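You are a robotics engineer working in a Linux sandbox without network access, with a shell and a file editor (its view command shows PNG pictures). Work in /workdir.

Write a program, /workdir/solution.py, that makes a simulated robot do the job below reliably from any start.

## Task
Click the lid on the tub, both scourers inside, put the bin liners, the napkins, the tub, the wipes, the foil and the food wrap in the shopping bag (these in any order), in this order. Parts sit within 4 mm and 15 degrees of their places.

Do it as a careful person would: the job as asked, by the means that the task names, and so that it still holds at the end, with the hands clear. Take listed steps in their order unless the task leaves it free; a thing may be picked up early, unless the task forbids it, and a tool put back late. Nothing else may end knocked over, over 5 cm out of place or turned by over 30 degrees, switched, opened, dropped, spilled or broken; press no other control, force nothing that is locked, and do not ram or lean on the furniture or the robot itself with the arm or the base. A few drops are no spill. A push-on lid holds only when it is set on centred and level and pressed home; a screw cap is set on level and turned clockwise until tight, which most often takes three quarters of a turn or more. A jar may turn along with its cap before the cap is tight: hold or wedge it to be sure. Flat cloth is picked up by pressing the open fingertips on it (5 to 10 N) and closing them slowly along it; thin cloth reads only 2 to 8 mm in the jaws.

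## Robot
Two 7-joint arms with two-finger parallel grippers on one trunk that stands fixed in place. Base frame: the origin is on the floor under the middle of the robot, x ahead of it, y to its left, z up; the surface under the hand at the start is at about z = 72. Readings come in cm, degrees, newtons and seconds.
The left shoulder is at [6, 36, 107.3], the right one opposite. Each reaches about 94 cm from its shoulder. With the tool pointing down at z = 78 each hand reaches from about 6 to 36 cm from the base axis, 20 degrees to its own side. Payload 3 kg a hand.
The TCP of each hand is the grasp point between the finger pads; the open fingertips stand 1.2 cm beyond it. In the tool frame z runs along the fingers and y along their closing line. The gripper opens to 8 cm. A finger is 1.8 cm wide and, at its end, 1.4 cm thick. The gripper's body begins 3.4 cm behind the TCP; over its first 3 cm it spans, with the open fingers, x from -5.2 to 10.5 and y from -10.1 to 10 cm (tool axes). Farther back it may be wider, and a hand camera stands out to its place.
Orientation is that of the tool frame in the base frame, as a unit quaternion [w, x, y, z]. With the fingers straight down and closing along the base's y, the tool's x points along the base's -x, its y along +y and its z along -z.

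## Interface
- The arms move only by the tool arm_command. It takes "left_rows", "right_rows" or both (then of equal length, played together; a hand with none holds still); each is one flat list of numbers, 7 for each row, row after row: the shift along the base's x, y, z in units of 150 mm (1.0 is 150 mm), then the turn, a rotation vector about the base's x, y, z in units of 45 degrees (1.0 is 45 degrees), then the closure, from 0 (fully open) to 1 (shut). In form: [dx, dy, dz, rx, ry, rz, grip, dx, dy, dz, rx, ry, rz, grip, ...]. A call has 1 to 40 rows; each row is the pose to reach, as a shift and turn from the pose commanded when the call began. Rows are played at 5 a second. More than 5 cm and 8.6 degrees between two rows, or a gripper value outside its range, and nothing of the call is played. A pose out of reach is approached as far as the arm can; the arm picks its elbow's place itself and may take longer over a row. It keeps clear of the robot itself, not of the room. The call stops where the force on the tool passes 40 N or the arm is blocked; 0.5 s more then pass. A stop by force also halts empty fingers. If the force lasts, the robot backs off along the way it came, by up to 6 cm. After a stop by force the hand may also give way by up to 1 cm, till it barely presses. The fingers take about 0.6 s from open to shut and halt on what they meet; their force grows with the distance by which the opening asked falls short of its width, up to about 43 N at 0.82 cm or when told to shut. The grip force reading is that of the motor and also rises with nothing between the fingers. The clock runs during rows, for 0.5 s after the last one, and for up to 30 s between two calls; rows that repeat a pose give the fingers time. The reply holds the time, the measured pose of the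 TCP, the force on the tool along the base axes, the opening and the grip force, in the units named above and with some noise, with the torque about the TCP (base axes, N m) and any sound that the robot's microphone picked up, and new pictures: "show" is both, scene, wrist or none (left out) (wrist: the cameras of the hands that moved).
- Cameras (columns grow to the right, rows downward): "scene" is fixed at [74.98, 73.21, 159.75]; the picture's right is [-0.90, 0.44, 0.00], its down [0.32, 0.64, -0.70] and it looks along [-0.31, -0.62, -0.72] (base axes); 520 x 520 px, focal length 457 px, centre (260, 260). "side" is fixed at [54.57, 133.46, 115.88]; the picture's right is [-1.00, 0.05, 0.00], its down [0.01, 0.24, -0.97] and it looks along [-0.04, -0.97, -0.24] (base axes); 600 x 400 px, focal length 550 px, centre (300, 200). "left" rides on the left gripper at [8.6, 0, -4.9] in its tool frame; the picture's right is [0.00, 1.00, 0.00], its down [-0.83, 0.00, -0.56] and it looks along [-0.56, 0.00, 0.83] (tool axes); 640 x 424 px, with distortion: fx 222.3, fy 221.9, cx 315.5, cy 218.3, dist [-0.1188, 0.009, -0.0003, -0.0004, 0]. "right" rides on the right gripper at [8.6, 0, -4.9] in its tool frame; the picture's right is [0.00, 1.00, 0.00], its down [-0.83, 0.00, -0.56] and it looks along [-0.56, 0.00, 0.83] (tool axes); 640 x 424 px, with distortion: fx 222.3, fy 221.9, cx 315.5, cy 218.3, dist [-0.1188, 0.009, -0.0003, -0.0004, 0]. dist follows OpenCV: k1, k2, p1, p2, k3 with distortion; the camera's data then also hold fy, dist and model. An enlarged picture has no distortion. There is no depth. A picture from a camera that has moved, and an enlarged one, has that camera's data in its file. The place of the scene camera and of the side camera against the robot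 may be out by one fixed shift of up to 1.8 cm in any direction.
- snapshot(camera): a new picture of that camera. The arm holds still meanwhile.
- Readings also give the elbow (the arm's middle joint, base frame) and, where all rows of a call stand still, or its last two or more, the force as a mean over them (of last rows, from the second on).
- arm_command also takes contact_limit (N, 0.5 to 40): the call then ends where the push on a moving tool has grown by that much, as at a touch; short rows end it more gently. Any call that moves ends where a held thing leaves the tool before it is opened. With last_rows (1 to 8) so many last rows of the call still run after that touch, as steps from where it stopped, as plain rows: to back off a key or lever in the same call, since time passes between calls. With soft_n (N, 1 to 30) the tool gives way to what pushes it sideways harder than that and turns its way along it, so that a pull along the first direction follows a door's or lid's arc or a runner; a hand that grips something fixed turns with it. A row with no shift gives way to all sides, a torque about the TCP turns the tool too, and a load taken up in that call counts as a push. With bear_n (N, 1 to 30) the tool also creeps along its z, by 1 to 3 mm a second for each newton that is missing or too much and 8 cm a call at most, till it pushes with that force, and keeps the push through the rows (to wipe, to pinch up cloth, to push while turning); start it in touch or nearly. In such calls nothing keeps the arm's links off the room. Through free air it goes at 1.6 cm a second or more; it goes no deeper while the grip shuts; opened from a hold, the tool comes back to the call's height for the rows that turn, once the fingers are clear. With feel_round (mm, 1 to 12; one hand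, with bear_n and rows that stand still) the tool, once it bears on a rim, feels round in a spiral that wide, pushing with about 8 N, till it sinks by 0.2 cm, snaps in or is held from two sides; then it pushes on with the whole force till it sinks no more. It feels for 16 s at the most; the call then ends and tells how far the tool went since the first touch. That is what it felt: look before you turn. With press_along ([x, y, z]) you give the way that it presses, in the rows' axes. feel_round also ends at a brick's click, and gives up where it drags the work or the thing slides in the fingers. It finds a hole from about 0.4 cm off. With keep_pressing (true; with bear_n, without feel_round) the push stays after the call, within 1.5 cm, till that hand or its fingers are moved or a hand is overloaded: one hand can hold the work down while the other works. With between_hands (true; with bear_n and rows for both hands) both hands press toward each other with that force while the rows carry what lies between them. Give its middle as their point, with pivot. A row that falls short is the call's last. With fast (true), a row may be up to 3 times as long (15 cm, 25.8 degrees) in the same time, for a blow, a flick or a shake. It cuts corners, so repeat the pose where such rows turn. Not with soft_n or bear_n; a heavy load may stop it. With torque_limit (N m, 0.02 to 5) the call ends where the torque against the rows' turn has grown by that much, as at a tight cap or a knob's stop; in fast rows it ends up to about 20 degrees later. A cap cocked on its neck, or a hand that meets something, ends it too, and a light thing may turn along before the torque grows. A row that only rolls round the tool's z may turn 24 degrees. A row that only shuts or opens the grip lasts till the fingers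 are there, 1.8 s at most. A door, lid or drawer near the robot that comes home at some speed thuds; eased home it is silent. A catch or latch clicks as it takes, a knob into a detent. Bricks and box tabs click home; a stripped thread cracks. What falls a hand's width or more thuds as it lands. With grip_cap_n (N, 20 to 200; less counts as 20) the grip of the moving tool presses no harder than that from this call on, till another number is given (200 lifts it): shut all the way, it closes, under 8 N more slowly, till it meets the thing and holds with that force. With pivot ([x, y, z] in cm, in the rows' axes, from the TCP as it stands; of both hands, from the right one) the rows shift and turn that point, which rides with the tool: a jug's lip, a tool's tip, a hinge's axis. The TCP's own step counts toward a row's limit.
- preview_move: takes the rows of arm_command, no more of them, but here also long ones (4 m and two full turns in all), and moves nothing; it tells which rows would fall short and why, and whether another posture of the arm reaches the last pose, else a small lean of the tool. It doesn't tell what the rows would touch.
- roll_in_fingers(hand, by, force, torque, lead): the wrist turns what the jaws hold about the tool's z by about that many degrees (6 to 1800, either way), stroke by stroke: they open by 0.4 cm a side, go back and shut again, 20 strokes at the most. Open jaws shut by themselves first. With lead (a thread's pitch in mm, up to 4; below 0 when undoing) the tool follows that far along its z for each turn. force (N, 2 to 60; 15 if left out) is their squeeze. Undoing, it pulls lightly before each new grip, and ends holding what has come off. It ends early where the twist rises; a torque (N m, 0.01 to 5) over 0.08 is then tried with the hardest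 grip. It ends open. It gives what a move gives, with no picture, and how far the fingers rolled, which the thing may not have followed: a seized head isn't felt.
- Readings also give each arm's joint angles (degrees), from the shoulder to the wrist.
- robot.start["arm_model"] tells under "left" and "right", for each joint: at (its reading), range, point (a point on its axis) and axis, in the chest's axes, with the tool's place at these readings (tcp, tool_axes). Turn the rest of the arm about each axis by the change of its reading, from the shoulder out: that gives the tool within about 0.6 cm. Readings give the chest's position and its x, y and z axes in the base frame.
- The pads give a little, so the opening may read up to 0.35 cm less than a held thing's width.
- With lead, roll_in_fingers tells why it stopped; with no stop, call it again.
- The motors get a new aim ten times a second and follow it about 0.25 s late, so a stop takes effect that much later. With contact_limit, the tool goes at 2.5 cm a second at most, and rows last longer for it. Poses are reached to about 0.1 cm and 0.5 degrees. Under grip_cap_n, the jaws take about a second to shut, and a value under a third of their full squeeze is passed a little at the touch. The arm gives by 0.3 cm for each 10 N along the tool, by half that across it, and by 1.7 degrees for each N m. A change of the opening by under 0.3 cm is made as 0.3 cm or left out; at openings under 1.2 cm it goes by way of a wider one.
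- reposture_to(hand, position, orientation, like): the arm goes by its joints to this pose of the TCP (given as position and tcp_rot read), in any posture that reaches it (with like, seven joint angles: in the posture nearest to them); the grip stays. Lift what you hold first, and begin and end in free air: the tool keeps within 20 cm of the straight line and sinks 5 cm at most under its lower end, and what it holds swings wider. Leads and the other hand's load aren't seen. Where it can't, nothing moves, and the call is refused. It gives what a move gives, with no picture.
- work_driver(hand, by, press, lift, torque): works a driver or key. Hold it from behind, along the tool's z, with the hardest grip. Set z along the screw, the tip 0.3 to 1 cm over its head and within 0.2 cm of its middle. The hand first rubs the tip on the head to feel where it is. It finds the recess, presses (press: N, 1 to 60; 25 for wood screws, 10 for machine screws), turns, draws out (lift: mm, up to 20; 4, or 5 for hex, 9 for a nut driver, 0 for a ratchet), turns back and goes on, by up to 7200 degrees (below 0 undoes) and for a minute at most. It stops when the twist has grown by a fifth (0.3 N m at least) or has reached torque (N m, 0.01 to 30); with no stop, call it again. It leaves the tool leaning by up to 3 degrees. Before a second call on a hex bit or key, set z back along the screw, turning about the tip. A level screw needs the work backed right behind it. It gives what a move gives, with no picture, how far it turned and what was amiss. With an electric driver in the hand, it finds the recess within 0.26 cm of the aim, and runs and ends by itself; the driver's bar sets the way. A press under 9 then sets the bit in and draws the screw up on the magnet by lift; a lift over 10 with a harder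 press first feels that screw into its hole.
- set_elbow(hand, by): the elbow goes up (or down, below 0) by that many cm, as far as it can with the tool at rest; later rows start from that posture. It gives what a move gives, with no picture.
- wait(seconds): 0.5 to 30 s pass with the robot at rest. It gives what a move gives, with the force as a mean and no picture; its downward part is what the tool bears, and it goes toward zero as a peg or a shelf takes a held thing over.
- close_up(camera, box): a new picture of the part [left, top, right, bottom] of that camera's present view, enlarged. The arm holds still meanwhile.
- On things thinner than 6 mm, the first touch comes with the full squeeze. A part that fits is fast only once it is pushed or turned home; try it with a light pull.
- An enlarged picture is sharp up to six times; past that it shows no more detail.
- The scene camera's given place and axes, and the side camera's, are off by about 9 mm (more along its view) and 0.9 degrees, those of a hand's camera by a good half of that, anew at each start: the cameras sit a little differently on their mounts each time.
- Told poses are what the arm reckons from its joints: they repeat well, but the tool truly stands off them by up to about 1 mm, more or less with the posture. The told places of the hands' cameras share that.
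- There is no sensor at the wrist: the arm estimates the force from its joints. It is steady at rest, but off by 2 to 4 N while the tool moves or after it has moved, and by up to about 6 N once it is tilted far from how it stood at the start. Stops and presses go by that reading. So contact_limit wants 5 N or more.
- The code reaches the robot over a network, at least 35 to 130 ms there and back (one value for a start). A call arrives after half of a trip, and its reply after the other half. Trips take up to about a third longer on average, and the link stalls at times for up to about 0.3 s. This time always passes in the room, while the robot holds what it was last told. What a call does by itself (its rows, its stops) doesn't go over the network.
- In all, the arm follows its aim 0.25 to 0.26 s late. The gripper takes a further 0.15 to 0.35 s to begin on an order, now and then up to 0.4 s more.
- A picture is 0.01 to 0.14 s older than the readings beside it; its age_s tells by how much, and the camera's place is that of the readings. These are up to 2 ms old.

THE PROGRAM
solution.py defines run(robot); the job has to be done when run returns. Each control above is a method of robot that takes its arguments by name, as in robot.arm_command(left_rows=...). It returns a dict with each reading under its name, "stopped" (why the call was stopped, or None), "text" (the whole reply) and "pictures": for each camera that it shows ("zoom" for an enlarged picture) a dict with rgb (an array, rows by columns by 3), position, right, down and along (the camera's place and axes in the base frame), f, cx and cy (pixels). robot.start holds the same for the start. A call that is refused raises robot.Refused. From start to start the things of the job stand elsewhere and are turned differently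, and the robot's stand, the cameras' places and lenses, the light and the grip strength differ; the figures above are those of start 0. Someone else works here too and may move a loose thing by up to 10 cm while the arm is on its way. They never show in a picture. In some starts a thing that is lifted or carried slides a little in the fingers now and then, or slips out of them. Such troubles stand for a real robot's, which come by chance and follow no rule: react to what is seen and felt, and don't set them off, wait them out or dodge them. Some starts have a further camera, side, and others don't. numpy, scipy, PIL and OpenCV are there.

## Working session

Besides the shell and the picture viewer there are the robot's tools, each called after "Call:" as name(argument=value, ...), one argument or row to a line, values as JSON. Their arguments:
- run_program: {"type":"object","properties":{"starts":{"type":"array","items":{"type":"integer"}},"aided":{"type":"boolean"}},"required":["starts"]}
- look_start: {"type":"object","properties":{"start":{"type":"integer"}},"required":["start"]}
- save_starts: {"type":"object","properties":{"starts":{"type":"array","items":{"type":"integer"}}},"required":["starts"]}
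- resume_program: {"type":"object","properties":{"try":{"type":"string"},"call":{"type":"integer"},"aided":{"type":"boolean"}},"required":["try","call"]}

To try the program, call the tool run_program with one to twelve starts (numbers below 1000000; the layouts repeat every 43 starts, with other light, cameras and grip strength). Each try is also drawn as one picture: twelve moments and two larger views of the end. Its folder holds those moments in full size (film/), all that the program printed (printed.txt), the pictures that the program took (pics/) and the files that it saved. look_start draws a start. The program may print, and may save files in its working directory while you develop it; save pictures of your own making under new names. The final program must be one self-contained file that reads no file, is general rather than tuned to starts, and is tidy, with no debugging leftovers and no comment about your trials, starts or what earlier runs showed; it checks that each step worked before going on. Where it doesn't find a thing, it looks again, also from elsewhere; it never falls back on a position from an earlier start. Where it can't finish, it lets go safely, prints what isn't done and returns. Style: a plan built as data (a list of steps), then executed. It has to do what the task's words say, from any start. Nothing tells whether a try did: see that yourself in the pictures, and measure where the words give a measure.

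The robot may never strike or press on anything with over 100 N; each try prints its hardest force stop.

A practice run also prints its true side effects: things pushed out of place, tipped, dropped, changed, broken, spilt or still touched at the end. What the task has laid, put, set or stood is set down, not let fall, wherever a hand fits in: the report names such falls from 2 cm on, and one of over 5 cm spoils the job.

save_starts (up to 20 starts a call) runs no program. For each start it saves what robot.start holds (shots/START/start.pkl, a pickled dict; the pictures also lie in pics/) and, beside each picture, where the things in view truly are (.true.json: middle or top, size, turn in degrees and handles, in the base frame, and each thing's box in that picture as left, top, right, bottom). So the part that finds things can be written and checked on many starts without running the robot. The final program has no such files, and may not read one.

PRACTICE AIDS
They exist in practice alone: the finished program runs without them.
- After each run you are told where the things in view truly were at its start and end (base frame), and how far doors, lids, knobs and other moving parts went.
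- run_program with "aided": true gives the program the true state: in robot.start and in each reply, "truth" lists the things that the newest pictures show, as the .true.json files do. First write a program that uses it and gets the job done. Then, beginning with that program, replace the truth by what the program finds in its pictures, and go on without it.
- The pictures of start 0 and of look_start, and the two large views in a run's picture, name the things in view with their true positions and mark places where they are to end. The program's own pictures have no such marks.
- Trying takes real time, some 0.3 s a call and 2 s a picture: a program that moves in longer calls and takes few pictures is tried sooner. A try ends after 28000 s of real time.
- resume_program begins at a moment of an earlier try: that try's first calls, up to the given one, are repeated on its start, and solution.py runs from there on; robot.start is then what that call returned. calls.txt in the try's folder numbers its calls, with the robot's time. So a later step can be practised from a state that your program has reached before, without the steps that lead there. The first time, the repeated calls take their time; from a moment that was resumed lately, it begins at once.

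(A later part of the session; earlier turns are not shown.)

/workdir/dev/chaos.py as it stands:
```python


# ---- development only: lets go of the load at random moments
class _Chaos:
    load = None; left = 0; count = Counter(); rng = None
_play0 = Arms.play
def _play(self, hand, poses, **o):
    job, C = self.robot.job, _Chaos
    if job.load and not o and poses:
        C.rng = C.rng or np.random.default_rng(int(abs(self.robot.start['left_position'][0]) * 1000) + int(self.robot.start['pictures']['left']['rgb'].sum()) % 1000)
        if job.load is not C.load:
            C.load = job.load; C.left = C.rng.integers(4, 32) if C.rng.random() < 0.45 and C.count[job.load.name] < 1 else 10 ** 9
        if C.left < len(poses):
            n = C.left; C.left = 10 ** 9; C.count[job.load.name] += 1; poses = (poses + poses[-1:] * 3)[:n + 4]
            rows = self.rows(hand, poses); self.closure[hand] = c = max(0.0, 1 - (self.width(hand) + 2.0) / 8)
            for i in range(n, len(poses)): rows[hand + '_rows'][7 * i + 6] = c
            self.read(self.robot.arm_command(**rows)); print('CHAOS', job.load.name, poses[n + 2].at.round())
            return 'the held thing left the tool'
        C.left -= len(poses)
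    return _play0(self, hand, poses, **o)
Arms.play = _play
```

```bash
cd /workdir; ls; ls dev; ls runs | tail -30; wc -l src/*; cat dev/build.sh; cat dev/lg.sh
```

```text
dev
pics
runs
shots
solution.py
src
start0
aided_eyes.py
base0.py
build.sh
cam.py
cases.py
chaos.py
dbg.py
ds.py
e1.py
e2.py
e3.py
e4.py
e5.py
e6.py
e7.py
ed.py
eye.py
fallback_047.py
fallback_061.py
fallback_070.py
feas.py
last.py
lg.sh
m.py
mc.py
mock.py
mocksum.sh
mont.py
pack.py
pack2.py
resume.py
shots.py
trace.py
truths.py
tumble.py
vis.py
x1.py
x2.py
x3.py
x4.py
x5.py
x6.py
x7.py
xa.sh
xv.sh
071_start32
071_start33
071_start34
071_start35
071_start36
071_start37
071_start38
071_start39
071_start40
071_start41
072_start12345
072_start23456
072_start34567
072_start42
072_start424242
072_start45678
072_start5001
072_start56789
072_start67890
072_start78901
072_start89012
072_start90123
073_start12345
073_start34567
073_start38
073_start90123
074_start38
075_start34567
075_start81
075_start90123
  217 src/a_geometry.py
  157 src/b_world.py
  413 src/c_planner.py
  167 src/d_arms.py
  546 src/e_eyes.py
  475 src/f_job.py
 1975 total
#!/bin/bash
# build.sh aided|trace|final
cd /workdir
case $1 in
 aided) cat src/[a-d]_*.py dev/aided_eyes.py src/f_*.py dev/trace.py > ${2:-solution.py};;
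 trace) cat src/[a-f]_*.py dev/trace.py > ${2:-solution.py};;
 chaos) cat src/[a-f]_*.py dev/trace.py dev/chaos.py > ${2:-solution.py};;
 final) cat src/[a-f]_*.py > ${2:-solution.py};;
esac
#!/bin/bash
# lg.sh run_start [from-call] [to-call]: the log without plain moves
awk -v a=${2:-0} -v b=${3:-99999} '{n=substr($1,2)+0} n>=a && n<=b' /workdir/runs/${1/_/_start}/log.txt | if [ -z "$ALL" ]; then awk '!($3=="l"||$3=="r") || /stopped|heard/'; else cat; fi | cut -c1-${W:-230}
```

```bash
cd /workdir; cat src/a_geometry.py src/b_world.py
```

```text
"""Close the scourer tub and pack the shopping bag.

Lengths are in cm, angles in degrees, forces in N, all in the robot's base frame.
"""
import heapq
import re
from collections import Counter
from dataclasses import dataclass, field, replace
from functools import lru_cache
from itertools import chain, count, islice, product
from operator import itemgetter

import cv2
import numpy as np
from scipy import ndimage
from scipy.spatial.transform import Rotation

# --------------------------------------------------------------------------- shapes

TABLE_Z = 72.0
UP = np.array([0.0, 0.0, 1.0])
UNCHECKED = 1.0         # the doubt about a place that no picture has borne out yet
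LOST = np.inf


def vec(*values):
    return np.array(values, float)


def unit(v):
    return v / np.linalg.norm(v)


def about(axis, degrees):
    """Rotation matrix about axis 0, 1 or 2."""
    c, s = np.cos(np.radians(degrees)), np.sin(np.radians(degrees))
    i, j = (axis + 1) % 3, (axis + 2) % 3
    m = np.eye(3)
    m[i, i], m[i, j], m[j, i], m[j, j] = c, -s, s, c
    return m


def heading(yaw):
    return about(2, yaw)[:, 0]


def bearing(v):
    return np.degrees(np.arctan2(v[1], v[0]))


def nearest_turn(angle, to, period=360.0):
    return (angle - to + period / 2) % period - period / 2 + to


@lru_cache(maxsize=None)
def shell(xs, ys, zs, spacing):
    """Points on the surface of the box that spans the three ranges."""
    axes = [np.linspace(a, b, int(np.ceil(abs(b - a) / spacing)) + 1) for a, b in (xs, ys, zs)]
    points = np.array(list(product(*axes)))
    return points[((points == [xs[0], ys[0], zs[0]]) | (points == [xs[1], ys[1], zs[1]])).any(1)]


@dataclass(frozen=True, eq=False)
class Solid:
    """An upright box, or a roll lying along its length; yaw is the heading of the length."""
    centre: np.ndarray
    yaw: float
    size: np.ndarray
    roll: bool = False
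    doubt: float = UNCHECKED
    proof: float = 1.0      # the merit of the best match that has shown it to be there

    @property
    def bottom(self):
        return self.centre[2] - self.size[2] / 2

    @property
    def top(self):
        return self.centre[2] + self.size[2] / 2

    def shifted(self, by):
        return replace(self, centre=self.centre + by)

    def outer(self, points):
        return np.asarray(points, float) @ about(2, self.yaw).T + self.centre

    def inner(self, points):
        return (np.asarray(points, float) - self.centre) @ about(2, self.yaw)

    def surface(self, spacing=2.5):
        half = self.size / 2
        points = shell(*zip(-half, half), spacing).copy()
        if self.roll:
            points[:, 1:] *= half[1] / np.maximum(np.hypot(*points[:, 1:].T), half[1])[:, None]
        return self.outer(points)

    def distance(self, points):
        """Signed distance from each point to the surface."""
        q = np.abs(self.inner(points))
        if self.roll:
            q = np.stack([q[..., 0], np.hypot(q[..., 1], q[..., 2])], -1) - self.size[:2] / 2
        else:
            q = q - self.size / 2
        return np.linalg.norm(np.maximum(q, 0), axis=-1) + np.minimum(q.max(-1), 0)

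    def hides(self, eye, points, margin=0.0):
        """Whether the box round the solid lies between the eye and each point."""
        start = self.inner(eye)
        faces = np.multiply.outer((-1, 1), self.size / 2 + margin) - start
        crossings = faces[:, None] / (self.inner(points) - start + 1e-9)
        return crossings.min(0).max(1).clip(0) < crossings.max(0).min(1).clip(max=1)

    def rise(self, aside):
        """How far the upper side is over the middle, that far from the centre line."""
        return np.sqrt(np.maximum(self.size[2] ** 2 / 4 - self.roll * aside ** 2, 0))

    def height_at(self, points):
        """Height of the upper side under each point; 0 beside the solid."""
        q = np.abs(self.inner(points))
        return np.where((q[:, :2] < self.size[:2] / 2).all(1), self.centre[2] + self.rise(q[:, 1]), 0.0)


def gap(points, solids):
    """Least distance from the points to any of the solids, counted up to 5 cm."""
    low, high = points.min(0) - 5.0, points.max(0) + 5.0
    near = [s for s in solids
            if np.linalg.norm(s.centre - s.centre.clip(low, high)) < np.linalg.norm(s.size) / 2]
    return min([5.0] + [solid.distance(points).min() for solid in near])


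# --------------------------------------------------------------------------- the hand

FINGERS_DOWN = np.diag([-1.0, 1.0, -1.0])
MAX_OPENING = 8.0
FINGERTIP = 1.2
CAMERA_AT = vec(8.6, 0.0, -4.9)
HAND_BODY = np.vstack([
    shell((-2.0, 2.0), (-10.1, 10.1), (-6.0, -3.4), 2.1),
    shell((-2.8, 2.8), (-10.1, 10.1), (-11.0, -6.5), 2.9),
    shell((-5.2, -3.0), (-1.8, 1.8), (-9.0, -5.0), 2.2),
    shell((7.3, 10.5), (-1.3, 1.3), (-8.0, -4.3), 2.0),
    shell((-2.8, 2.8), (-9.0, 9.0), (-15.0, -12.0), 3.0),
    shell((-4.0, 4.0), (-4.0, 4.0), (-24.0, -15.0), 4.0)])
FINGER = np.array([(x, y, z)
                   for z, ys in ((1.2, (0, 0.7, 1.45)), (0.4, (0, 1.45)), (-0.45, (0, 1.45)),
                                 (-1.3, (1.0, 2.0)), (-2.1, (1.2, 2.55)), (-3.4, (1.2, 2.55)))
                   for y in ys for x in (-0.9, 0.9)])
SHOULDERS = {'left': vec(6.0, 36.0, 107.3), 'right': vec(6.0, -36.0, 107.3)}
WRIST_MIDDLE = {'left': -45.0, 'right': 45.0}


@dataclass(frozen=True, eq=False)
class Pose:
    """A pose of the TCP. Pitch leans the hand about its closing line and raises the camera."""
    at: np.ndarray
    yaw: float
    pitch: float = 0.0
    roll: float = 0.0

    @property
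    def axes(self):
        return about(2, self.yaw) @ about(0, self.roll) @ about(1, self.pitch) @ FINGERS_DOWN

    def shifted(self, by):
        return replace(self, at=self.at + by)

    def raised(self, by):
        """The pose lifted square to its closing line."""
        return self.shifted(by * (about(2, self.yaw) @ about(0, self.roll))[:, 2])

    def level_with(self, z):
        return replace(self, at=vec(self.at[0], self.at[1], z))

    def towards(self, other, t):
        return Pose(*(a + t * (b - a) for a, b in zip(vars(self).values(), vars(other).values())))

    def away_from(self, other):
        """Distance and turn between two poses."""
        turn = vec(self.yaw - other.yaw, self.pitch - other.pitch, self.roll - other.roll)
        return np.linalg.norm(self.at - other.at), np.linalg.norm(turn)

    def is_near(self, other, distance, turn):
        return all(np.less(self.away_from(other), (distance, turn)))

    def fingers(self, opening):
        finger = FINGER + [0, opening / 2, 0]
        return np.vstack([finger, finger * [1, -1, 1]]) @ self.axes.T + self.at

    def wrist(self, hand):
        """Centre of the wrist, and the way from the shoulder to it across the tool."""
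        along = self.axes[:, 2]
        flange = self.at - 21.0 * along
        out = flange - SHOULDERS[hand]
        out = unit(out - along * (out @ along))
        return flange - 8.8 * out, out

    def body(self, hand):
        centre, out = self.wrist(hand)
        along = self.axes[:, 2]
        housing = centre + np.array(list(product((-5, 0, 5), (-5, 0, 5), (4.5,)))) @ [
            out, np.cross(along, out), along]
        return np.vstack([HAND_BODY @ self.axes.T + self.at, housing])

    def twist(self, hand):
        """How far the last joint is turned from the middle of its range."""
        out, axes = self.wrist(hand)[1], self.axes
        return nearest_turn(np.degrees(np.arctan2(-out @ axes[:, 1], -out @ axes[:, 0])) - WRIST_MIDDLE[hand], 0)

    def wound(self, hand):
        """The same pose, with its yaw counted the way the last joint can turn."""
        yaw = bearing(self.at - SHOULDERS[hand]) + WRIST_MIDDLE[hand] + self.twist(hand)
        return replace(self, yaw=nearest_turn(self.yaw, yaw))

    def strain(self, hand):
        """0 for an easy pose, over 1 for one that the arm cannot take."""
        stretch = np.linalg.norm(self.wrist(hand)[0] - SHOULDERS[hand])
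        return max(0.0, (stretch - 62.0) / 9.3, (26.0 - stretch) / 6.5, (abs(self.twist(hand)) - 120.0) / 34.0)


# --------------------------------------------------------------------------- the things

@dataclass(frozen=True)
class Kind:
    size: tuple
    depth: float            # how far under its top the TCP takes it
    roll: bool = False
    squeeze: float = None   # how far the jaws press into a thing that gives
    tilt: float = 0.0       # how far off level it is carried
    fins: float = 0.0       # the length of its flat ends, which neither bear nor give a hold
    period: int = 180       # the turn after which it looks the same

    def at(self, x, y, yaw, bottom=TABLE_Z):
        return Solid(vec(x, y, bottom + self.size[2] / 2), yaw, vec(*self.size), self.roll)


KINDS = {
    'tub': Kind((10.8, 5.8, 2.1), 0.5),
    'lid': Kind((10.8, 5.8, 2.9), 0.7, squeeze=0.25),
    'closed tub': Kind((10.8, 5.8, 4.4), 0.8, squeeze=0.25, tilt=15.0),
    'first scourer': Kind((4.2, 4.2, 3.4), 0.8),
    'second scourer': Kind((4.2, 4.2, 3.4), 0.8),
    'bin liners': Kind((8.5, 5.2, 5.2), 2.0, roll=True),
    'napkins': Kind((11.0, 5.6, 4.2), 1.4, squeeze=1.2),
    'wipes': Kind((12.7, 5.9, 3.3), 1.3, squeeze=1.2, fins=2.0),
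    'foil': Kind((21.5, 4.2, 4.2), 0.9, period=360),
    'food wrap': Kind((21.0, 4.2, 4.2), 1.5, roll=True, period=360),
}
SCOURERS = ('first scourer', 'second scourer')
POCKET_OFFSET = 2.38        # of each pocket from the middle of the tub
POCKET_FLOOR = 0.4
TABLE = Kind((55.0, 120.0, 0.0), 0.0)
BAG = Kind((22.0, 32.0, 18.0), 0.0)
BAG_FLOOR = 0.3
HANDLE_SIZE = vec(13.6, 14.4, 6.0)
TRAVEL_Z = 98.0
# A slot is x, y and heading in the bag's frame, and the height of its layer. The hand is nearly
# as wide as the bag, so the things lie crosswise in three layers about the middle. The tub
# comes last, since a push on it or on what it lies on can spring its lid.
SLOTS = {
    'food wrap': (0.5, -6.9, 39, 0.0),
    'bin liners': (-2.8, 8.0, 44, 0.0),
    'foil': (0.0, 0.8, 42, 0.0),
    'wipes': (0.8, -4.7, 170, 4.2),
    'napkins': (4.1, 2.6, 0, 4.2),
    'closed tub': (1.2, -1.0, 45, 8.4),
}


class Setback(Exception):
    """Something went wrong that another try may put right; a suspect is a thing to find anew."""

    def __init__(self, message, suspect=None):
        super().__init__(message)
        self.suspect = suspect


@dataclass
class World:
    """What the robot believes about the table."""
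    table: Solid = None
    bag: Solid = None
    loose: dict = field(default_factory=dict)       # things on the table
    packed: dict = field(default_factory=dict)      # things in the bag, in the bag's frame
    seated: dict = field(default_factory=dict)      # scourers in the tub: -1 or 1, the end
    covered: bool = False                           # whether the lid lies on the tub
    drooping: list = None                           # handles over the opening, if known: 1 near, -1 far

    def knows(self, name):
        return name in self.loose and self.loose[name].doubt < LOST

    def lose(self, name, near):
        """The thing is to be looked for; till it is found, its last place is kept clear of."""
        self.loose[name] = replace(KINDS[name].at(*near.centre[:2], near.yaw), doubt=LOST)

    def cover(self):
        tub = self.loose.pop('tub')
        self.loose.pop('lid', None)
        self.loose['closed tub'] = KINDS['closed tub'].at(*tub.centre[:2], tub.yaw)
        self.covered = True

    def uncover(self):
        whole = self.loose.pop('closed tub')
        self.lose('tub', whole)
        self.lose('lid', whole)
        self.covered = False

    def unbagged(self):
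        """The names of the things that should be lying about or be in a hand."""
        merged = ('tub', 'lid') if self.covered else ('closed tub',)
        return [name for name in KINDS if name not in (*merged, *self.seated, *self.packed)]

    def pocket(self, end):
        """Where a scourer sits in that end of the tub."""
        tub = self.loose['tub']
        return KINDS[SCOURERS[0]].at(*tub.outer([end * POCKET_OFFSET, 0, 0])[:2], tub.yaw, tub.bottom + POCKET_FLOOR)

    def is_lost(self, name):
        return name in self.loose and not self.knows(name)

    def from_bag(self, solid):
        return replace(solid, centre=self.bag.outer(solid.centre), yaw=solid.yaw + self.bag.yaw)

    def pack(self, name, solid):
        self.packed[name] = replace(solid, centre=self.bag.inner(solid.centre),
                                    yaw=solid.yaw - self.bag.yaw)

    def contents(self):
        return [self.from_bag(solid) for solid in self.packed.values()]

    def handles(self):
        """The room that the handles take when both hang outwards."""
        reach = (BAG.size[0] + HANDLE_SIZE[0]) / 2
        return [self.from_bag(Solid(vec(side * reach, 0, 7.5), 0.0, HANDLE_SIZE)) for side in (-1, 1)]

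    def furniture(self):
        """The sill along the table's far edge and the window behind it, with a margin."""
        edge = self.table.size[0] / 2
        return [Solid(self.table.outer([edge + start + 20, 0, 0]), self.table.yaw, vec(40, 400, 2 * height))
                for start, height in ((0.4, 4.6), (5.4, 150.0))]

    def others(self, *names):
        solids = [solid for name, solid in self.loose.items() if name not in names]
        if 'tub' in self.loose and 'tub' not in names:
            solids += [self.pocket(end) for end in self.seated.values()]
        return solids

    def obstacles(self, *names):
        bag = self.contents() if 'bag' in names else [replace(self.bag, size=self.bag.size + 0.6)]
        return self.others(*names) + bag + self.furniture()

    def is_on_wall(self, solid):
        """Whether the solid lies across a wall of the bag, which it then holds down."""
        outline = solid.surface()
        return gap(outline, [self.bag]) < -1.0 and self.room_in_bag(outline) < -1.5

    def on_table(self, solid, margin):
        corners = self.table.inner(solid.surface(50.0))[:, :2]
        return (np.abs(corners) < self.table.size[:2] / 2 - margin).all()

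    def room_in_bag(self, points):
        """Least distance from the points under the rim to the bag's walls."""
        inside = self.bag.inner(points[points[:, 2] < self.bag.top + 0.5])
        return (self.bag.size[:2] / 2 - 0.1 - np.abs(inside[:, :2])).min(initial=5.0)

    def rested_in_bag(self, solid, unevenness):
        """The solid lowered onto what is in the bag, and how far its middle is from tipping."""
        under = solid.outer(solid.size * shell((-0.5, 0.5), (-0.5, 0.5), (0.0, 0.0), 0.06))
        heights = np.full(len(under), TABLE_Z + BAG_FLOOR)
        for name, other in zip(self.packed, self.contents()):
            on_fin = np.abs(other.inner(under)[:, 0]) > other.size[0] / 2 - KINDS[name].fins
            heights = np.maximum(heights, other.height_at(under) - 0.6 * other.size[2] * on_fin)
        support = cv2.convexHull(under[heights > heights.max() - unevenness, :2].astype(np.float32))
        margin = cv2.pointPolygonTest(support, tuple(solid.centre[:2]), True)
        return solid.shifted(UP * (heights.max() - solid.bottom)), margin
```

```bash
cd /workdir; cat src/c_planner.py
```

```text
# --------------------------------------------------------------------------- planning

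@dataclass(frozen=True)
class Grip:
    """How the hand sits on a level thing: along it, over its middle, and leaning."""
    along: float
    rise: float
    pitch: float
    tilt: float = 0.0       # how much further the hand leans once the thing is lifted

    def carrying(self, solid):
        """The grip on a level stand-in for the tilted thing, which reaches as low as its low end."""
        along, _, rise = about(1, self.tilt) @ vec(self.along, 0, self.rise)
        return Grip(along, rise + solid.size[0] / 2 * np.sin(np.radians(abs(self.tilt))), self.pitch + self.tilt)

    def offset(self, yaw, roll):
        return about(2, yaw) @ about(0, roll) @ vec(self.along, 0, self.rise)

    def pose(self, solid, yaw, roll=0.0):
        return Pose(solid.centre + self.offset(yaw, roll), yaw, self.pitch, roll)

    def held(self, solid, pose):
        """Where the solid is with the hand at that pose."""
        return replace(solid, centre=pose.at - self.offset(pose.yaw, pose.roll), yaw=pose.yaw)


@dataclass(frozen=True, eq=False)
class Goal:
    """A place for a thing; `beside` names the things that it is meant to touch there."""
    solid: Solid
    cost: float = 0.0
    in_bag: bool = False
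    beside: tuple = ()


@dataclass(frozen=True, eq=False)
class Way:
    """Four poses that lead from the travel height down to a thing or its place."""
    cost: float
    hand: str
    high: Pose
    hover: Pose
    near: Pose
    end: Pose
    opening: float
    grip: Grip = None
    goal: Goal = None

    @property
    def poses(self):
        return [self.high, self.hover, self.near, self.end]


SHIFTS = (0.0, 1.2, -1.2, 3.0, -3.0, 5.0, -5.0)
PITCHES = (0, 15, -15, 28, -28, 34, 40, 50)
ASKEW = list(product((0, 24, -24, 12, -12), (0, 12, -12)))       # turns and rolls off square to a box
ROLLS = (0, 10, -10, 20, -20, 29, -29)
SIDESTEPS = [vec(0, 0, 0)] + [8.0 * heading(angle) for angle in range(0, 360, 45)]
# The way of the fingers that fold a handle out: distance inside its wall, height and lean of the hand.
# Close to the shoulder the hand has to lean, and so to end higher. It must not turn: a twisted strap snags.
HANDLE_LIFT = [(14.5, 100, 20), (14.5, 85.4, 20), (10, 93, 18)]
HANDLE_ENDINGS = ([(4, 97.5, 14), (-2, 98, 10), (-7, 95, 5), (-10, 91, 0), (-11, 88, 0), (-9, 102, 0)],
                  [(4, 97.5, 22), (-2, 98, 30), (-6.5, 96.8, 37), (-10, 94.5, 42), (-5, 102, 42)])


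def tightness(clearance, least=0.05):
    return 4.0 * max(0.0, 1.2 - clearance) ** 2 if clearance > least else np.inf


def effort(hand, poses):
    strain = max(pose.strain(hand) for pose in poses)
    return 2.0 * strain ** 6 if strain < 1.0 else np.inf


def cheapest_first(rough, work_out, limit=np.inf):
    """Yield (cost, result) by rising cost, working out no more options than that takes.

    Rough is a list, or a rising stream, of (part of the cost, option); work_out gives (the rest, result).
    """
    heap = []
    if isinstance(rough, list):
        rough = sorted(rough, key=itemgetter(0))
    for order, (part, option) in enumerate(chain(rough, [(np.inf, None)])):
        while heap and heap[0][0] <= part:
            yield heapq.heappop(heap)[::2]
        if part >= limit:
            return
        rest, result = work_out(option)
        if part + rest < limit:
            heapq.heappush(heap, (part + rest, order, result))


def between(start, end, spacing=3.5, angle=15.0):
    distance, turn = start.away_from(end)
    steps = int(np.ceil(max(distance / spacing, turn / angle, 1.0)))
    return [start.towards(end, (i + 1) / steps) for i in range(steps)]


class Planner:
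    """Chooses hands, grips and ways that stay clear of everything the world knows of."""

    def __init__(self, world, arms):
        self.world, self.arms = world, arms

    def detour(self, hand, pose):
        distance, turn = self.arms.pose[hand].away_from(pose.wound(hand))
        return 0.004 * distance + 0.002 * turn

    def swept(self, hand, poses, opening, load=None):
        """Points of the hand, and of the (grip, solid) that it holds, at all the poses."""
        points = [part for pose in poses for part in (pose.body(hand), pose.fingers(opening))]
        if load:
            points += [load[0].held(load[1], pose).surface() for pose in poses]
        return np.vstack(points)

    def crowding(self, points, ignored):
        """Cost of coming close to things; the bag gives a little, where nothing else will do."""
        off_bag = gap(points, [self.world.bag]) - 0.3
        return max(tightness(gap(points, self.world.obstacles('bag', *ignored))),
                   -0.3 * off_bag if 'bag' in ignored else tightness(off_bag, least=-1.6))

    def brushing(self, points):
        """Cost of coming close to the handles, which give way."""
        depth = 0.0
        for handle in self.world.handles():
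            level = handle.inner(points[(points[:, 2] > handle.bottom) & (points[:, 2] < handle.top + 3)])
            depth = (handle.size[:2] / 2 + 1.0 - np.abs(level[:, :2])).min(1).max(initial=depth)
        return 0.5 * depth + 0.1 * depth ** 2

    def way_down(self, hand, end, opening, ignored, load=None):
        """The best way from the travel height to a pose near the table."""
        def work_out(option):
            step, unwind = option
            near = replace(end.raised(3.6), pitch=end.pitch + (load[0].tilt if load else 0.0))
            hover = replace(near, at=near.at + 3.6 * UP + step, yaw=near.yaw - unwind)
            high = hover.level_with(TRAVEL_Z)
            poses = [end, near] + between(near, hover) + between(hover, high)
            cost = effort(hand, poses)
            if cost < np.inf:
                points = self.swept(hand, poses[2:], opening, load)
                cost += self.crowding(points, ignored) + 0.5 * self.brushing(end.body(hand))
                cost += 1.5 * self.brushing(self.swept(hand, [hover] + between(hover, high), opening, load))
            return cost, (high, hover, near, end)

        twist = end.twist(hand)
        unwinds = (0.0, 20 * np.sign(twist)) if abs(twist) > 135 else (0.0,)
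        rough = [(0.5 * step.any() + 0.04 * abs(unwind), (step, unwind)) for step in SIDESTEPS for unwind in unwinds]
        cost, poses = next(cheapest_first(rough, work_out), (np.inf, [end] * 4))
        return Way(cost, hand, *poses, opening)

    def way_on_table(self, hand, grip, solid, end, ignored):
        """The way to take a solid from the table or to set it down there."""
        skew = 0.0 if solid.size[0] == solid.size[1] else nearest_turn(end.yaw - solid.yaw, 0, 180)
        askew = np.radians(np.hypot(skew, 0 if solid.roll else end.roll))
        width = solid.size[1] / np.cos(askew) + 1.8 * np.tan(askew)
        body, fingers = end.body(hand), end.fingers(width)
        over_table = (fingers[:, 2].min() - TABLE_Z - 0.12) / max(0.01, np.sin(np.radians(abs(end.roll))))
        beside = gap(fingers, self.world.obstacles(*ignored))
        slack = min(1.3, (MAX_OPENING - width) / 2, beside / 2 + 0.1, over_table)
        clearance = min(gap(body, [solid]) + 0.4, body[:, 2].min() - TABLE_Z)
        cost = max(self.crowding(body, ignored), tightness(clearance)) + tightness(slack + 0.15)
        if cost == np.inf or slack < 0.25:
            return Way(np.inf, hand, *[end] * 4, width)
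        way = self.way_down(hand, end, width + 2 * slack, ignored, (grip, solid))
        return replace(way, cost=way.cost + cost, grip=grip)

    def way_in_bag(self, hand, grip, solid, end):
        """The way to set a solid down in the bag: in through the middle, then aside."""
        opening = solid.size[1] + 0.7
        contents = self.world.contents()
        body, fingers = end.body(hand), end.fingers(opening)
        outline = np.vstack([body, fingers, solid.surface()])
        clearance = min(self.world.room_in_bag(outline), gap(body, contents + [solid]) + 0.2,
                        gap(fingers, contents) + 0.4, body[:, 2].min() - TABLE_Z - BAG_FLOOR)
        if clearance < 0.05:
            return Way(np.inf, hand, *[end] * 4, opening)
        inward = (self.world.bag.centre - solid.centre) * [1, 1, 0]
        step = max((inward * part for part in (0.0, 0.15, 0.3)),
                   key=lambda step: self.world.room_in_bag(outline + step))
        clear_of = max([solid.bottom] + [other.top for other in contents])
        near = end.shifted(UP * max(2.0, clear_of + 0.8 - solid.bottom))
        hover = near.shifted(step + UP)
        high = hover.level_with(TRAVEL_Z)
        cost = tightness(clearance) + effort(hand, [high, hover, end])
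        return Way(cost, hand, high, hover, near, end, opening, grip)

    def ways_to_put(self, name, hand, grip, goals):
        """Ways to set down the thing as it is held, the best first."""
        def work_out(option):
            goal, flip, roll = option
            end = grip.pose(goal.solid, goal.solid.yaw + flip, roll).wound(hand)
            if end.strain(hand) > 1.0:
                return np.inf, None
            if goal.in_bag:
                way = self.way_in_bag(hand, grip, goal.solid, end)
            else:
                way = self.way_on_table(hand, grip, goal.solid, end, (name,) + goal.beside)
            return way.cost + self.detour(hand, end), replace(way, goal=goal)

        rough = [(goal.cost + 0.01 * abs(roll), (goal, flip, roll))
                 for goal, flip in product(goals, (0, 180))
                 for roll in (ROLLS if goal.solid.roll and goal.in_bag else (0,))]
        return (replace(way, cost=cost) for cost, way in cheapest_first(rough, work_out))

    def ways_to_take(self, name, solid, exact=False, like=None, limit=np.inf):
        """Ways to take the thing, the best first; `like` keeps to the grip of an earlier way.

        A thing taken askew stays partly so in the jaws, which will not do where its place is to be exact.
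        """
        def work_out(option):
            hand, grip, yaw, roll, skew = option
            end = replace(grip.pose(solid, yaw, roll), yaw=yaw + skew).wound(hand)
            if end.strain(hand) > 1.0:
                return np.inf, None
            way = self.way_on_table(hand, grip, solid, end, ignored)
            return way.cost + self.detour(hand, end), way

        kind, is_round = KINDS[name], name in SCOURERS
        ignored = (name, 'bag') if self.world.is_on_wall(solid) else (name,)
        yaws = range(0, 360, 30) if is_round else (solid.yaw, solid.yaw + 180)
        shifts = [shift for shift in SHIFTS if abs(shift) <= max(solid.size[0] / 2 - 2.45, 0)]
        pitches = [pitch for pitch in PITCHES if pitch >= 0 or solid.size[0] / 2 < CAMERA_AT[0]]
        styles = [(0.0, 0, kind.tilt), (0.0, 0, -kind.tilt)] if kind.tilt else list(product(shifts, pitches, (0.0,)))
        twists = [(0, 0)] if exact or is_round or kind.tilt else ASKEW
        if solid.roll:
            twists = list(product((0,) if exact else (0, 24, -24), ROLLS))
        rough = []
        for hand, (shift, pitch, tilt), (skew, roll) in product(SHOULDERS, styles, twists):
            askew = np.hypot(skew, 0 if solid.roll else roll)
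            grip = Grip(shift, solid.size[2] / 2 - kind.depth + 0.3 * bool(askew), pitch, tilt)
            if like is None or (hand, grip) == (like.hand, like.grip):
                cost = 0.04 * abs(pitch) + 0.03 * abs(roll) + (0.3 + 0.75 * kind.fins) * abs(shift) + 0.15 * askew
                rough += [(cost + 0.3 * (hand != self.arms.working), (hand, grip, yaw, roll, skew)) for yaw in yaws]
        return cheapest_first(rough, work_out, limit)

    def first_followable(self, ways, lead=()):
        """The first way that the arm can really follow; ways like a refused one are passed over."""
        refused = []
        for way in islice(ways, 60):
            if any(way.hand == other.hand and way.end.is_near(other.end, 8.0, 15.0) for other in refused):
                continue
            if self.arms.can_follow(way.hand, [*lead, *way.poses]):
                return way
            refused.append(way)
            if len(refused) == 6:
                break
        return None

    def transfer(self, name, goals, limit=np.inf, like=None):
        """The best way to take the thing such that it can go on to a goal, or None."""
        @lru_cache(maxsize=None)
        def onward(hand, grip):
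            put = next(self.ways_to_put(name, hand, grip.carrying(solid), goals), None)
            return put.cost if put else np.inf

        solid, bound = self.world.loose[name], like.cost + 1.5 if like else limit
        takes = self.ways_to_take(name, solid, any(goal.in_bag or goal.beside for goal in goals), like, bound)
        for cost, take in islice(cheapest_first(takes, lambda way: (onward(way.hand, way.grip), way), bound), 12):
            if self.arms.can_follow(take.hand, take.poses) and self.first_followable(
                    self.ways_to_put(name, take.hand, take.grip.carrying(solid), goals), take.poses + [take.high]):
                return replace(take, cost=cost)
        return self.transfer(name, goals, limit) if like else None

    def placement(self, name, hand, grip, goals):
        return self.first_followable(self.ways_to_put(name, hand, grip, goals))

    def ways_straight_down(self, name, solid, hands, depth):
        """Upright ways onto the middle of the solid, the best first."""
        grip = Grip(0.0, solid.size[2] / 2 - depth, 0.0)
        ends = [(hand, grip.pose(solid, solid.yaw + flip).wound(hand)) for hand in hands for flip in (0, 180)]
        ways = [self.way_on_table(hand, grip, solid, end, (name,)) for hand, end in ends if end.strain(hand) < 1]
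        return sorted((way for way in ways if way.cost < np.inf),
                      key=lambda way: way.cost + self.detour(way.hand, way.end))

    def bag_goals(self, name, leeway):
        """Steady places in the bag: close to the thing's slot (leeway 0), round about it (1) or anywhere (2)."""
        solid, (x, y, yaw, height) = KINDS[name].at(0, 0, 0), SLOTS[name]
        steps = range(-3, 4) if leeway else (0, 1, -1)
        places = [(x + 0.8 * i, y + 0.8 * j, yaw + 7 * k) for i, j, k in product(steps, repeat=3)]
        if leeway > 1:
            places = product(np.arange(-4.5, 5, 1.5), np.arange(-9, 9.1, 1.5), range(0, 180, 15))
        goals = []
        for u, v, angle in places:
            there = self.world.from_bag(replace(solid, centre=vec(u, v, 0), yaw=angle))
            clearance = self.world.room_in_bag(there.surface(50.0))
            if clearance < 0.2:
                continue
            there, margin = self.world.rested_in_bag(there, 1.8 if KINDS[name].tilt else 0.35)
            over = max(0.0, there.bottom - TABLE_Z - BAG_FLOOR - height)
            off = np.hypot(u - x, v - y) + 0.1 * abs(nearest_turn(angle, yaw, 180) - yaw)
            cost = min(1.2 * off, 3.0) + over + tightness(margin / 1.6)
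            if cost < np.inf and there.top < self.world.bag.top - 1:
                goals.append(Goal(there, cost, in_bag=True))
        if not goals and leeway < 2:
            return self.bag_goals(name, leeway + 1)
        return sorted(goals, key=lambda goal: goal.cost)[:60]

    def is_handy(self, name, solid, hand):
        """Whether that hand can come straight down on the solid with room to spare."""
        return any(way.cost < 1.5 and way.end.strain(hand) < 0.8
                   for way in self.ways_straight_down(name, solid, [hand], KINDS[name].depth))

    def free_spots(self, name, solid, hands):
        """Places on the table, near where the solid is, that are handy for one of the hands."""
        def work_out(there):
            free = (self.world.on_table(there, 2.5)
                    and gap(there.surface(), self.world.obstacles(name)) > 2.5
                    and any(self.is_handy(name, there, hand) for hand in hands))
            return (0.0 if free else np.inf), there

        table = self.world.table
        xs, ys = (np.arange(-half + 6, half - 5, 4.0) for half in table.size[:2] / 2)
        rough = []
        for x, y, yaw in product(xs, ys, range(0, 180, 30)):
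            there = replace(solid, centre=table.outer([x, y, solid.size[2] / 2]), yaw=yaw)
            rough.append((0.04 * np.linalg.norm((there.centre - solid.centre)[:2]), there))
        return [Goal(there, cost) for cost, there in islice(cheapest_first(rough, work_out), 80)]

    def pushing_pose(self, name, side, turn, pitch):
        """The pose and opening that push the thing towards that side: from behind, or from inside the tub."""
        solid = self.world.loose[name]
        depth, face = solid.size[1::-1] if side % 180 else solid.size[:2]
        height = solid.size[2] * 0.85 if solid.roll else max(2.3, solid.size[2] * 0.6)
        pose = Pose(solid.centre, solid.yaw + turn, pitch).level_with(TABLE_Z + height)
        if name == 'tub' and not self.world.seated and turn % 180:
            return pose.shifted(0.022 * pitch * heading(pose.yaw) - 0.3 * UP), 3.4
        opening = 0.5 if (turn - side) % 180 else min(4.8, face - 3.0)
        fingers, direction = pose.fingers(opening), heading(solid.yaw + side)
        ahead = (fingers[fingers[:, 2] < solid.top + 0.4] - pose.at) @ direction
        return pose.shifted(-(depth / 2 + ahead.max(initial=0.0) + 0.25) * direction), opening

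    def shove(self, name):
        """A way down to the thing and a push that makes it easier to take, or None."""
        world, solid = self.world, self.world.loose[name]

        @lru_cache(maxsize=None)
        def onward(course, length):
            there = solid.shifted(length * heading(solid.yaw + course))
            outline = there.surface(1.5)
            if length and not (world.on_table(there, 1.0) and gap(outline, [world.bag] + world.furniture()) > 0.2):
                return np.inf
            jostling = max(0.0, 0.5 - gap(outline, world.others(name)))
            return 2.0 * jostling + next(self.ways_to_take(name, there), (np.inf,))[0]

        def work_out(option):
            hand, end, opening, course, length = option
            push, body = length * heading(solid.yaw + course), end.body(hand)
            points = np.vstack([body, end.fingers(opening)])
            passed = np.vstack([points + push * part for part in (0.0, 0.5, 1.0)] + [points + push + 6 * UP])
            cost = effort(hand, [end.shifted(push)]) + 0.3 * self.crowding(passed, (name,))
            cost += 0.3 * tightness(min(body[:, 2].min() - TABLE_Z - 0.3, gap(body, [solid])))
            if cost == np.inf or not onward(course, length) < onward(0, 0.0) - 1.0:
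                return np.inf, None
            way = self.way_down(hand, end, opening, (name,))
            return cost + 0.5 * way.cost + onward(course, length), (way, push)

        rough = []
        for side, turn, pitch in product(range(0, 360, 90), range(0, 360, 90), (0, 15, -15, 25, -25, 35)):
            end, opening = self.pushing_pose(name, side, turn, pitch)
            for hand, length, veer in product(SHOULDERS, (4.0, 6.0, 8.5, 11.5), (0, 20, -20)):
                if end.strain(hand) < 1.0:
                    cost = 0.02 * abs(pitch) + 0.15 * length + 1.5 * (opening < 1) + 0.08 * abs(veer)
                    rough.append((cost, (hand, end.wound(hand), opening, side + veer, length)))
        for _, (way, push) in islice(cheapest_first(rough, work_out), 8):
            if self.arms.can_follow(way.hand, way.poses + [way.end.shifted(push)]):
                return way, push
        return None

    def handle_arc(self, wall):
        """A hand and the poses that swing the handle of that wall from over the opening to outside."""
        bag = replace(self.world.bag, yaw=self.world.bag.yaw + 90 - 90 * wall)
        rough = []
        for hand, side, pitch, (cost, ending) in product(SHOULDERS, (1, -1), (0, 20, -20), enumerate(HANDLE_ENDINGS)):
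            start = Pose(bag.centre, bag.yaw + 90 * side, pitch, 20 * side).wound(hand)
            poses = [replace(start, at=bag.outer([x - bag.size[0] / 2, 0, z - bag.centre[2]]), roll=lean * side)
                     for x, z, lean in HANDLE_LIFT + ending]
            rough.append((cost + effort(hand, poses) + 0.1 * abs(pitch) + self.detour(hand, poses[0]), (hand, poses)))
        options = (option for _, option in cheapest_first(rough, lambda option: (0.0, option)))
        return next((option for option in options if self.arms.can_follow(*option)), None)

    def viewpoint(self, target, height, slant, avoid):
        """A hand and a pose that look down at the target, away from earlier camera places."""
        rough = []
        for hand, back, yaw in product(SHOULDERS, (0.15, 0.3, 0.45, 0.6), range(0, 360, 30)):
            camera = vec(target[0], target[1], TABLE_Z + height) - back * height * heading(yaw)
            pose = Pose(camera - about(2, yaw) @ FINGERS_DOWN @ CAMERA_AT, yaw).wound(hand)
            cost = effort(hand, [pose]) + 4 * abs(back - slant) + 2 * self.detour(hand, pose)
            cost += 0.3 * (hand != self.arms.working)
            cost += sum(0.15 * max(0.0, 20.0 - np.linalg.norm(camera - other)) for other in avoid)
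            rough.append((cost, (hand, pose, camera)))

        def work_out(option):
            hand, pose, camera = option
            cost = 0.0
            if self.world.table:
                cost += tightness(gap(pose.body(hand), self.world.furniture()) - 2.0)
            if self.world.bag and self.world.bag.distance(target) > 0:
                sight = camera + np.linspace(0, 0.9, 30)[:, None] * (target - camera)
                cost += 1.5 * max(0.0, 2.0 - gap(sight, [self.world.bag]))
                cost += 0.4 * max(0.0, 2.0 - gap(sight, self.world.handles()))
            return cost, (hand, pose)

        options = (option for _, option in islice(cheapest_first(rough, work_out), 8))
        return next(((hand, pose) for hand, pose in options if self.arms.can_follow(hand, [pose])), None)

    def is_clear(self, hand, start, end, load):
        """Whether the hand may go straight from one pose to the other."""
        poses = between(start, end)
        points = self.swept(hand, poses, self.arms.width(hand), load and (load.grip, load.solid))
        return (effort(hand, poses) < np.inf and gap(points, self.world.obstacles()) > 1.0
                and gap(points, self.world.handles()) > 0.5)
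```

```bash
cd /workdir; cat src/d_arms.py
```

```text
# --------------------------------------------------------------------------- moving

GRIP_FORCE = 20
TOUCH_FORCE = 8
HOLDING_FORCE = 1.2
FIRM_FORCE = 2.2
PARKED = {'left': Pose(vec(32, 48, 134), 0.0), 'right': Pose(vec(32, -48, 134), 0.0)}
READY = {'left': Pose(vec(50, 25, 118), 0.0), 'right': Pose(vec(50, -25, 118), 0.0)}
EASY_JOINTS = [0, 0, 0, 110, 0, 75, 0]


class Arms:
    """Turns poses into rows and keeps the latest readings."""

    def __init__(self, robot):
        self.robot = robot
        self.closure = dict.fromkeys(SHOULDERS, 0.0)
        self.working = None     # the hand in use
        self.way = None         # the way that it has come down
        self.pose = {}
        self.sounds = []
        self.read(robot.start)

    def read(self, reply):
        self.reply = reply
        for line in reply['text'].splitlines():
            if line.startswith('heard'):
                self.sounds += re.findall('snap|pop', line)
        for hand in SHOULDERS:
            w, x, y, z = reply[hand + '_tcp_rot']
            turn = Rotation.from_quat([x, y, z, w]) * Rotation.from_matrix(FINGERS_DOWN.T)
            yaw, roll, pitch = turn.as_euler('ZXY', degrees=True)
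            self.pose[hand] = Pose(vec(*reply[hand + '_position']), yaw, pitch, roll).wound(hand)

    def width(self, hand):
        return self.reply[hand + '_grip_width']

    def holds(self, hand):
        return self.reply[hand + '_finger_force'] > HOLDING_FORCE and self.width(hand) > 3.0

    def is_wound(self, hand):
        return abs(self.reply[hand + '_joint angles'][2]) > 60

    def rows(self, hand, poses):
        start = self.pose[hand]
        rows, last = [], np.zeros(3)
        for pose in poses:
            turn = Rotation.from_matrix(pose.axes @ start.axes.T).as_rotvec(degrees=True)
            if np.linalg.norm(turn - last) > 180:
                turn -= 360 * unit(turn)
            rows += [*(pose.at - start.at) / 15, *turn / 45, self.closure[hand]]
            last = turn
        return {hand + '_rows': [float(value) for value in rows]}

    def can_follow(self, hand, poses):
        """Whether that arm can go through the poses, if need be with the other parked or itself unwound."""
        path, last = [], self.pose[hand]
        for pose in poses:
            path += between(last, pose, np.inf, 70.0)
            last = pose
        try:
            verdict = self.robot.preview_move(**self.rows(hand, path))['text']
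        except self.robot.Refused:
            return False
        if 'other arm' in verdict and hand != self.working:
            self.use(hand)
            return self.can_follow(hand, poses)
        if 'another posture' in verdict and self.is_wound(hand) and not self.holds(hand):
            self.unwind(hand)
            return self.can_follow(hand, poses)
        return 'fall short' not in verdict

    def play(self, hand, poses, **options):
        """Play one row for each pose; returns why the arm stopped early, or None."""
        while poses:
            reach = [abs(pose.yaw - self.pose[hand].yaw) < 150 for pose in poses[:40]] + [False]
            batch = max(1, reach.index(False))
            self.read(self.robot.arm_command(**self.rows(hand, poses[:batch]), **options))
            stopped = self.reply['stopped']
            if stopped and 'left the tool' in stopped and self.holds(hand):
                batch = 1 + np.argmin([sum(pose.away_from(self.pose[hand])) for pose in poses[:batch]])
                poses.insert(batch, poses[batch - 1])
            elif stopped:
                return stopped
            poses = poses[batch:]
        return None

    def move(self, hand, *poses, step=4.5, **options):
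        """Go through the poses, easing into each; returns why the arm stopped early, or None."""
        path, last = [], self.pose[hand]
        for pose in poses:
            distance, turn = last.away_from(pose)
            needed = max(distance / step, turn / 7.0)
            if distance < 0.03 and turn < 0.2:
                continue
            for rows in count(1):
                pace = np.minimum(1.0, 0.5 * np.minimum(np.arange(rows) + 1, rows - np.arange(rows)))
                if pace.sum() >= needed:
                    break
            path += [last.towards(pose, t) for t in pace.cumsum() / pace.sum()]
            last = pose
        return self.play(hand, path, **options)

    def go(self, hand, *poses, step=4.5):
        """Move through free air."""
        stopped = self.move(hand, *poses, step=step)
        if stopped:
            raise Setback(f'the {hand} hand stopped: {stopped}')

    def feel(self, hand, pose, step=0.35, force=TOUCH_FORCE):
        """Move slowly till the pose or a touch; returns how far short of the pose the hand is."""
        self.move(hand, pose, step=step, contact_limit=force)
        return self.pose[hand].away_from(pose)[0]

    def open(self, hand, opening):
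        closure = float(np.clip(1 - opening / MAX_OPENING, 0, 1))
        if abs(closure - self.closure[hand]) > 0.02:
            self.closure[hand] = closure
            self.play(hand, [self.pose[hand]] * 2, grip_cap_n=GRIP_FORCE)

    def shut(self, hand):
        self.closure[hand] = 1.0
        self.play(hand, [self.pose[hand]] * 4, grip_cap_n=GRIP_FORCE)
        return self.width(hand)

    def clasp(self, hand, kind):
        """Close on a thing, only so far on one that gives; returns whether it is held."""
        if kind.squeeze is None:
            return abs(self.shut(hand) - kind.size[1] + 0.2) < 0.8
        self.open(hand, min(self.width(hand), kind.size[1] + 0.5))
        for further in (0.0, 0.4, 0.8):
            self.open(hand, kind.size[1] - kind.squeeze - further)
            if self.reply[hand + '_finger_force'] > FIRM_FORCE:
                break
        return self.holds(hand)

    def leave(self):
        """Bring the working hand back up to the travel height, the way it came down."""
        hand = self.working
        if hand and self.pose[hand].at[2] < TRAVEL_Z - 1:
            pose = self.pose[hand]
            ahead = self.way.poses[-2::-1] if self.way else [pose.level_with(TRAVEL_Z)]
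            self.go(hand, *[p for p in ahead if p.at[2] > pose.at[2] + 0.2], step=3.5)
        self.way = None

    def use(self, hand):
        """Make way for that hand by parking the other."""
        if hand != self.working:
            self.leave()
            other = 'left' if hand == 'right' else 'right'
            self.go(other, PARKED[other])
            self.working = hand

    def travel(self, hand, pose):
        self.use(hand)
        self.leave()
        self.go(hand, pose)

    def unwind(self, hand):
        """Take the twist out of the upper arm, high in free air."""
        self.travel(hand, READY[hand])
        self.read(self.robot.reposture_to(hand=hand, position=self.reply[hand + '_position'],
                                          orientation=self.reply[hand + '_tcp_rot'], like=EASY_JOINTS))
        if self.is_wound(hand):
            raise Setback(f'the {hand} arm does not unwind')
```

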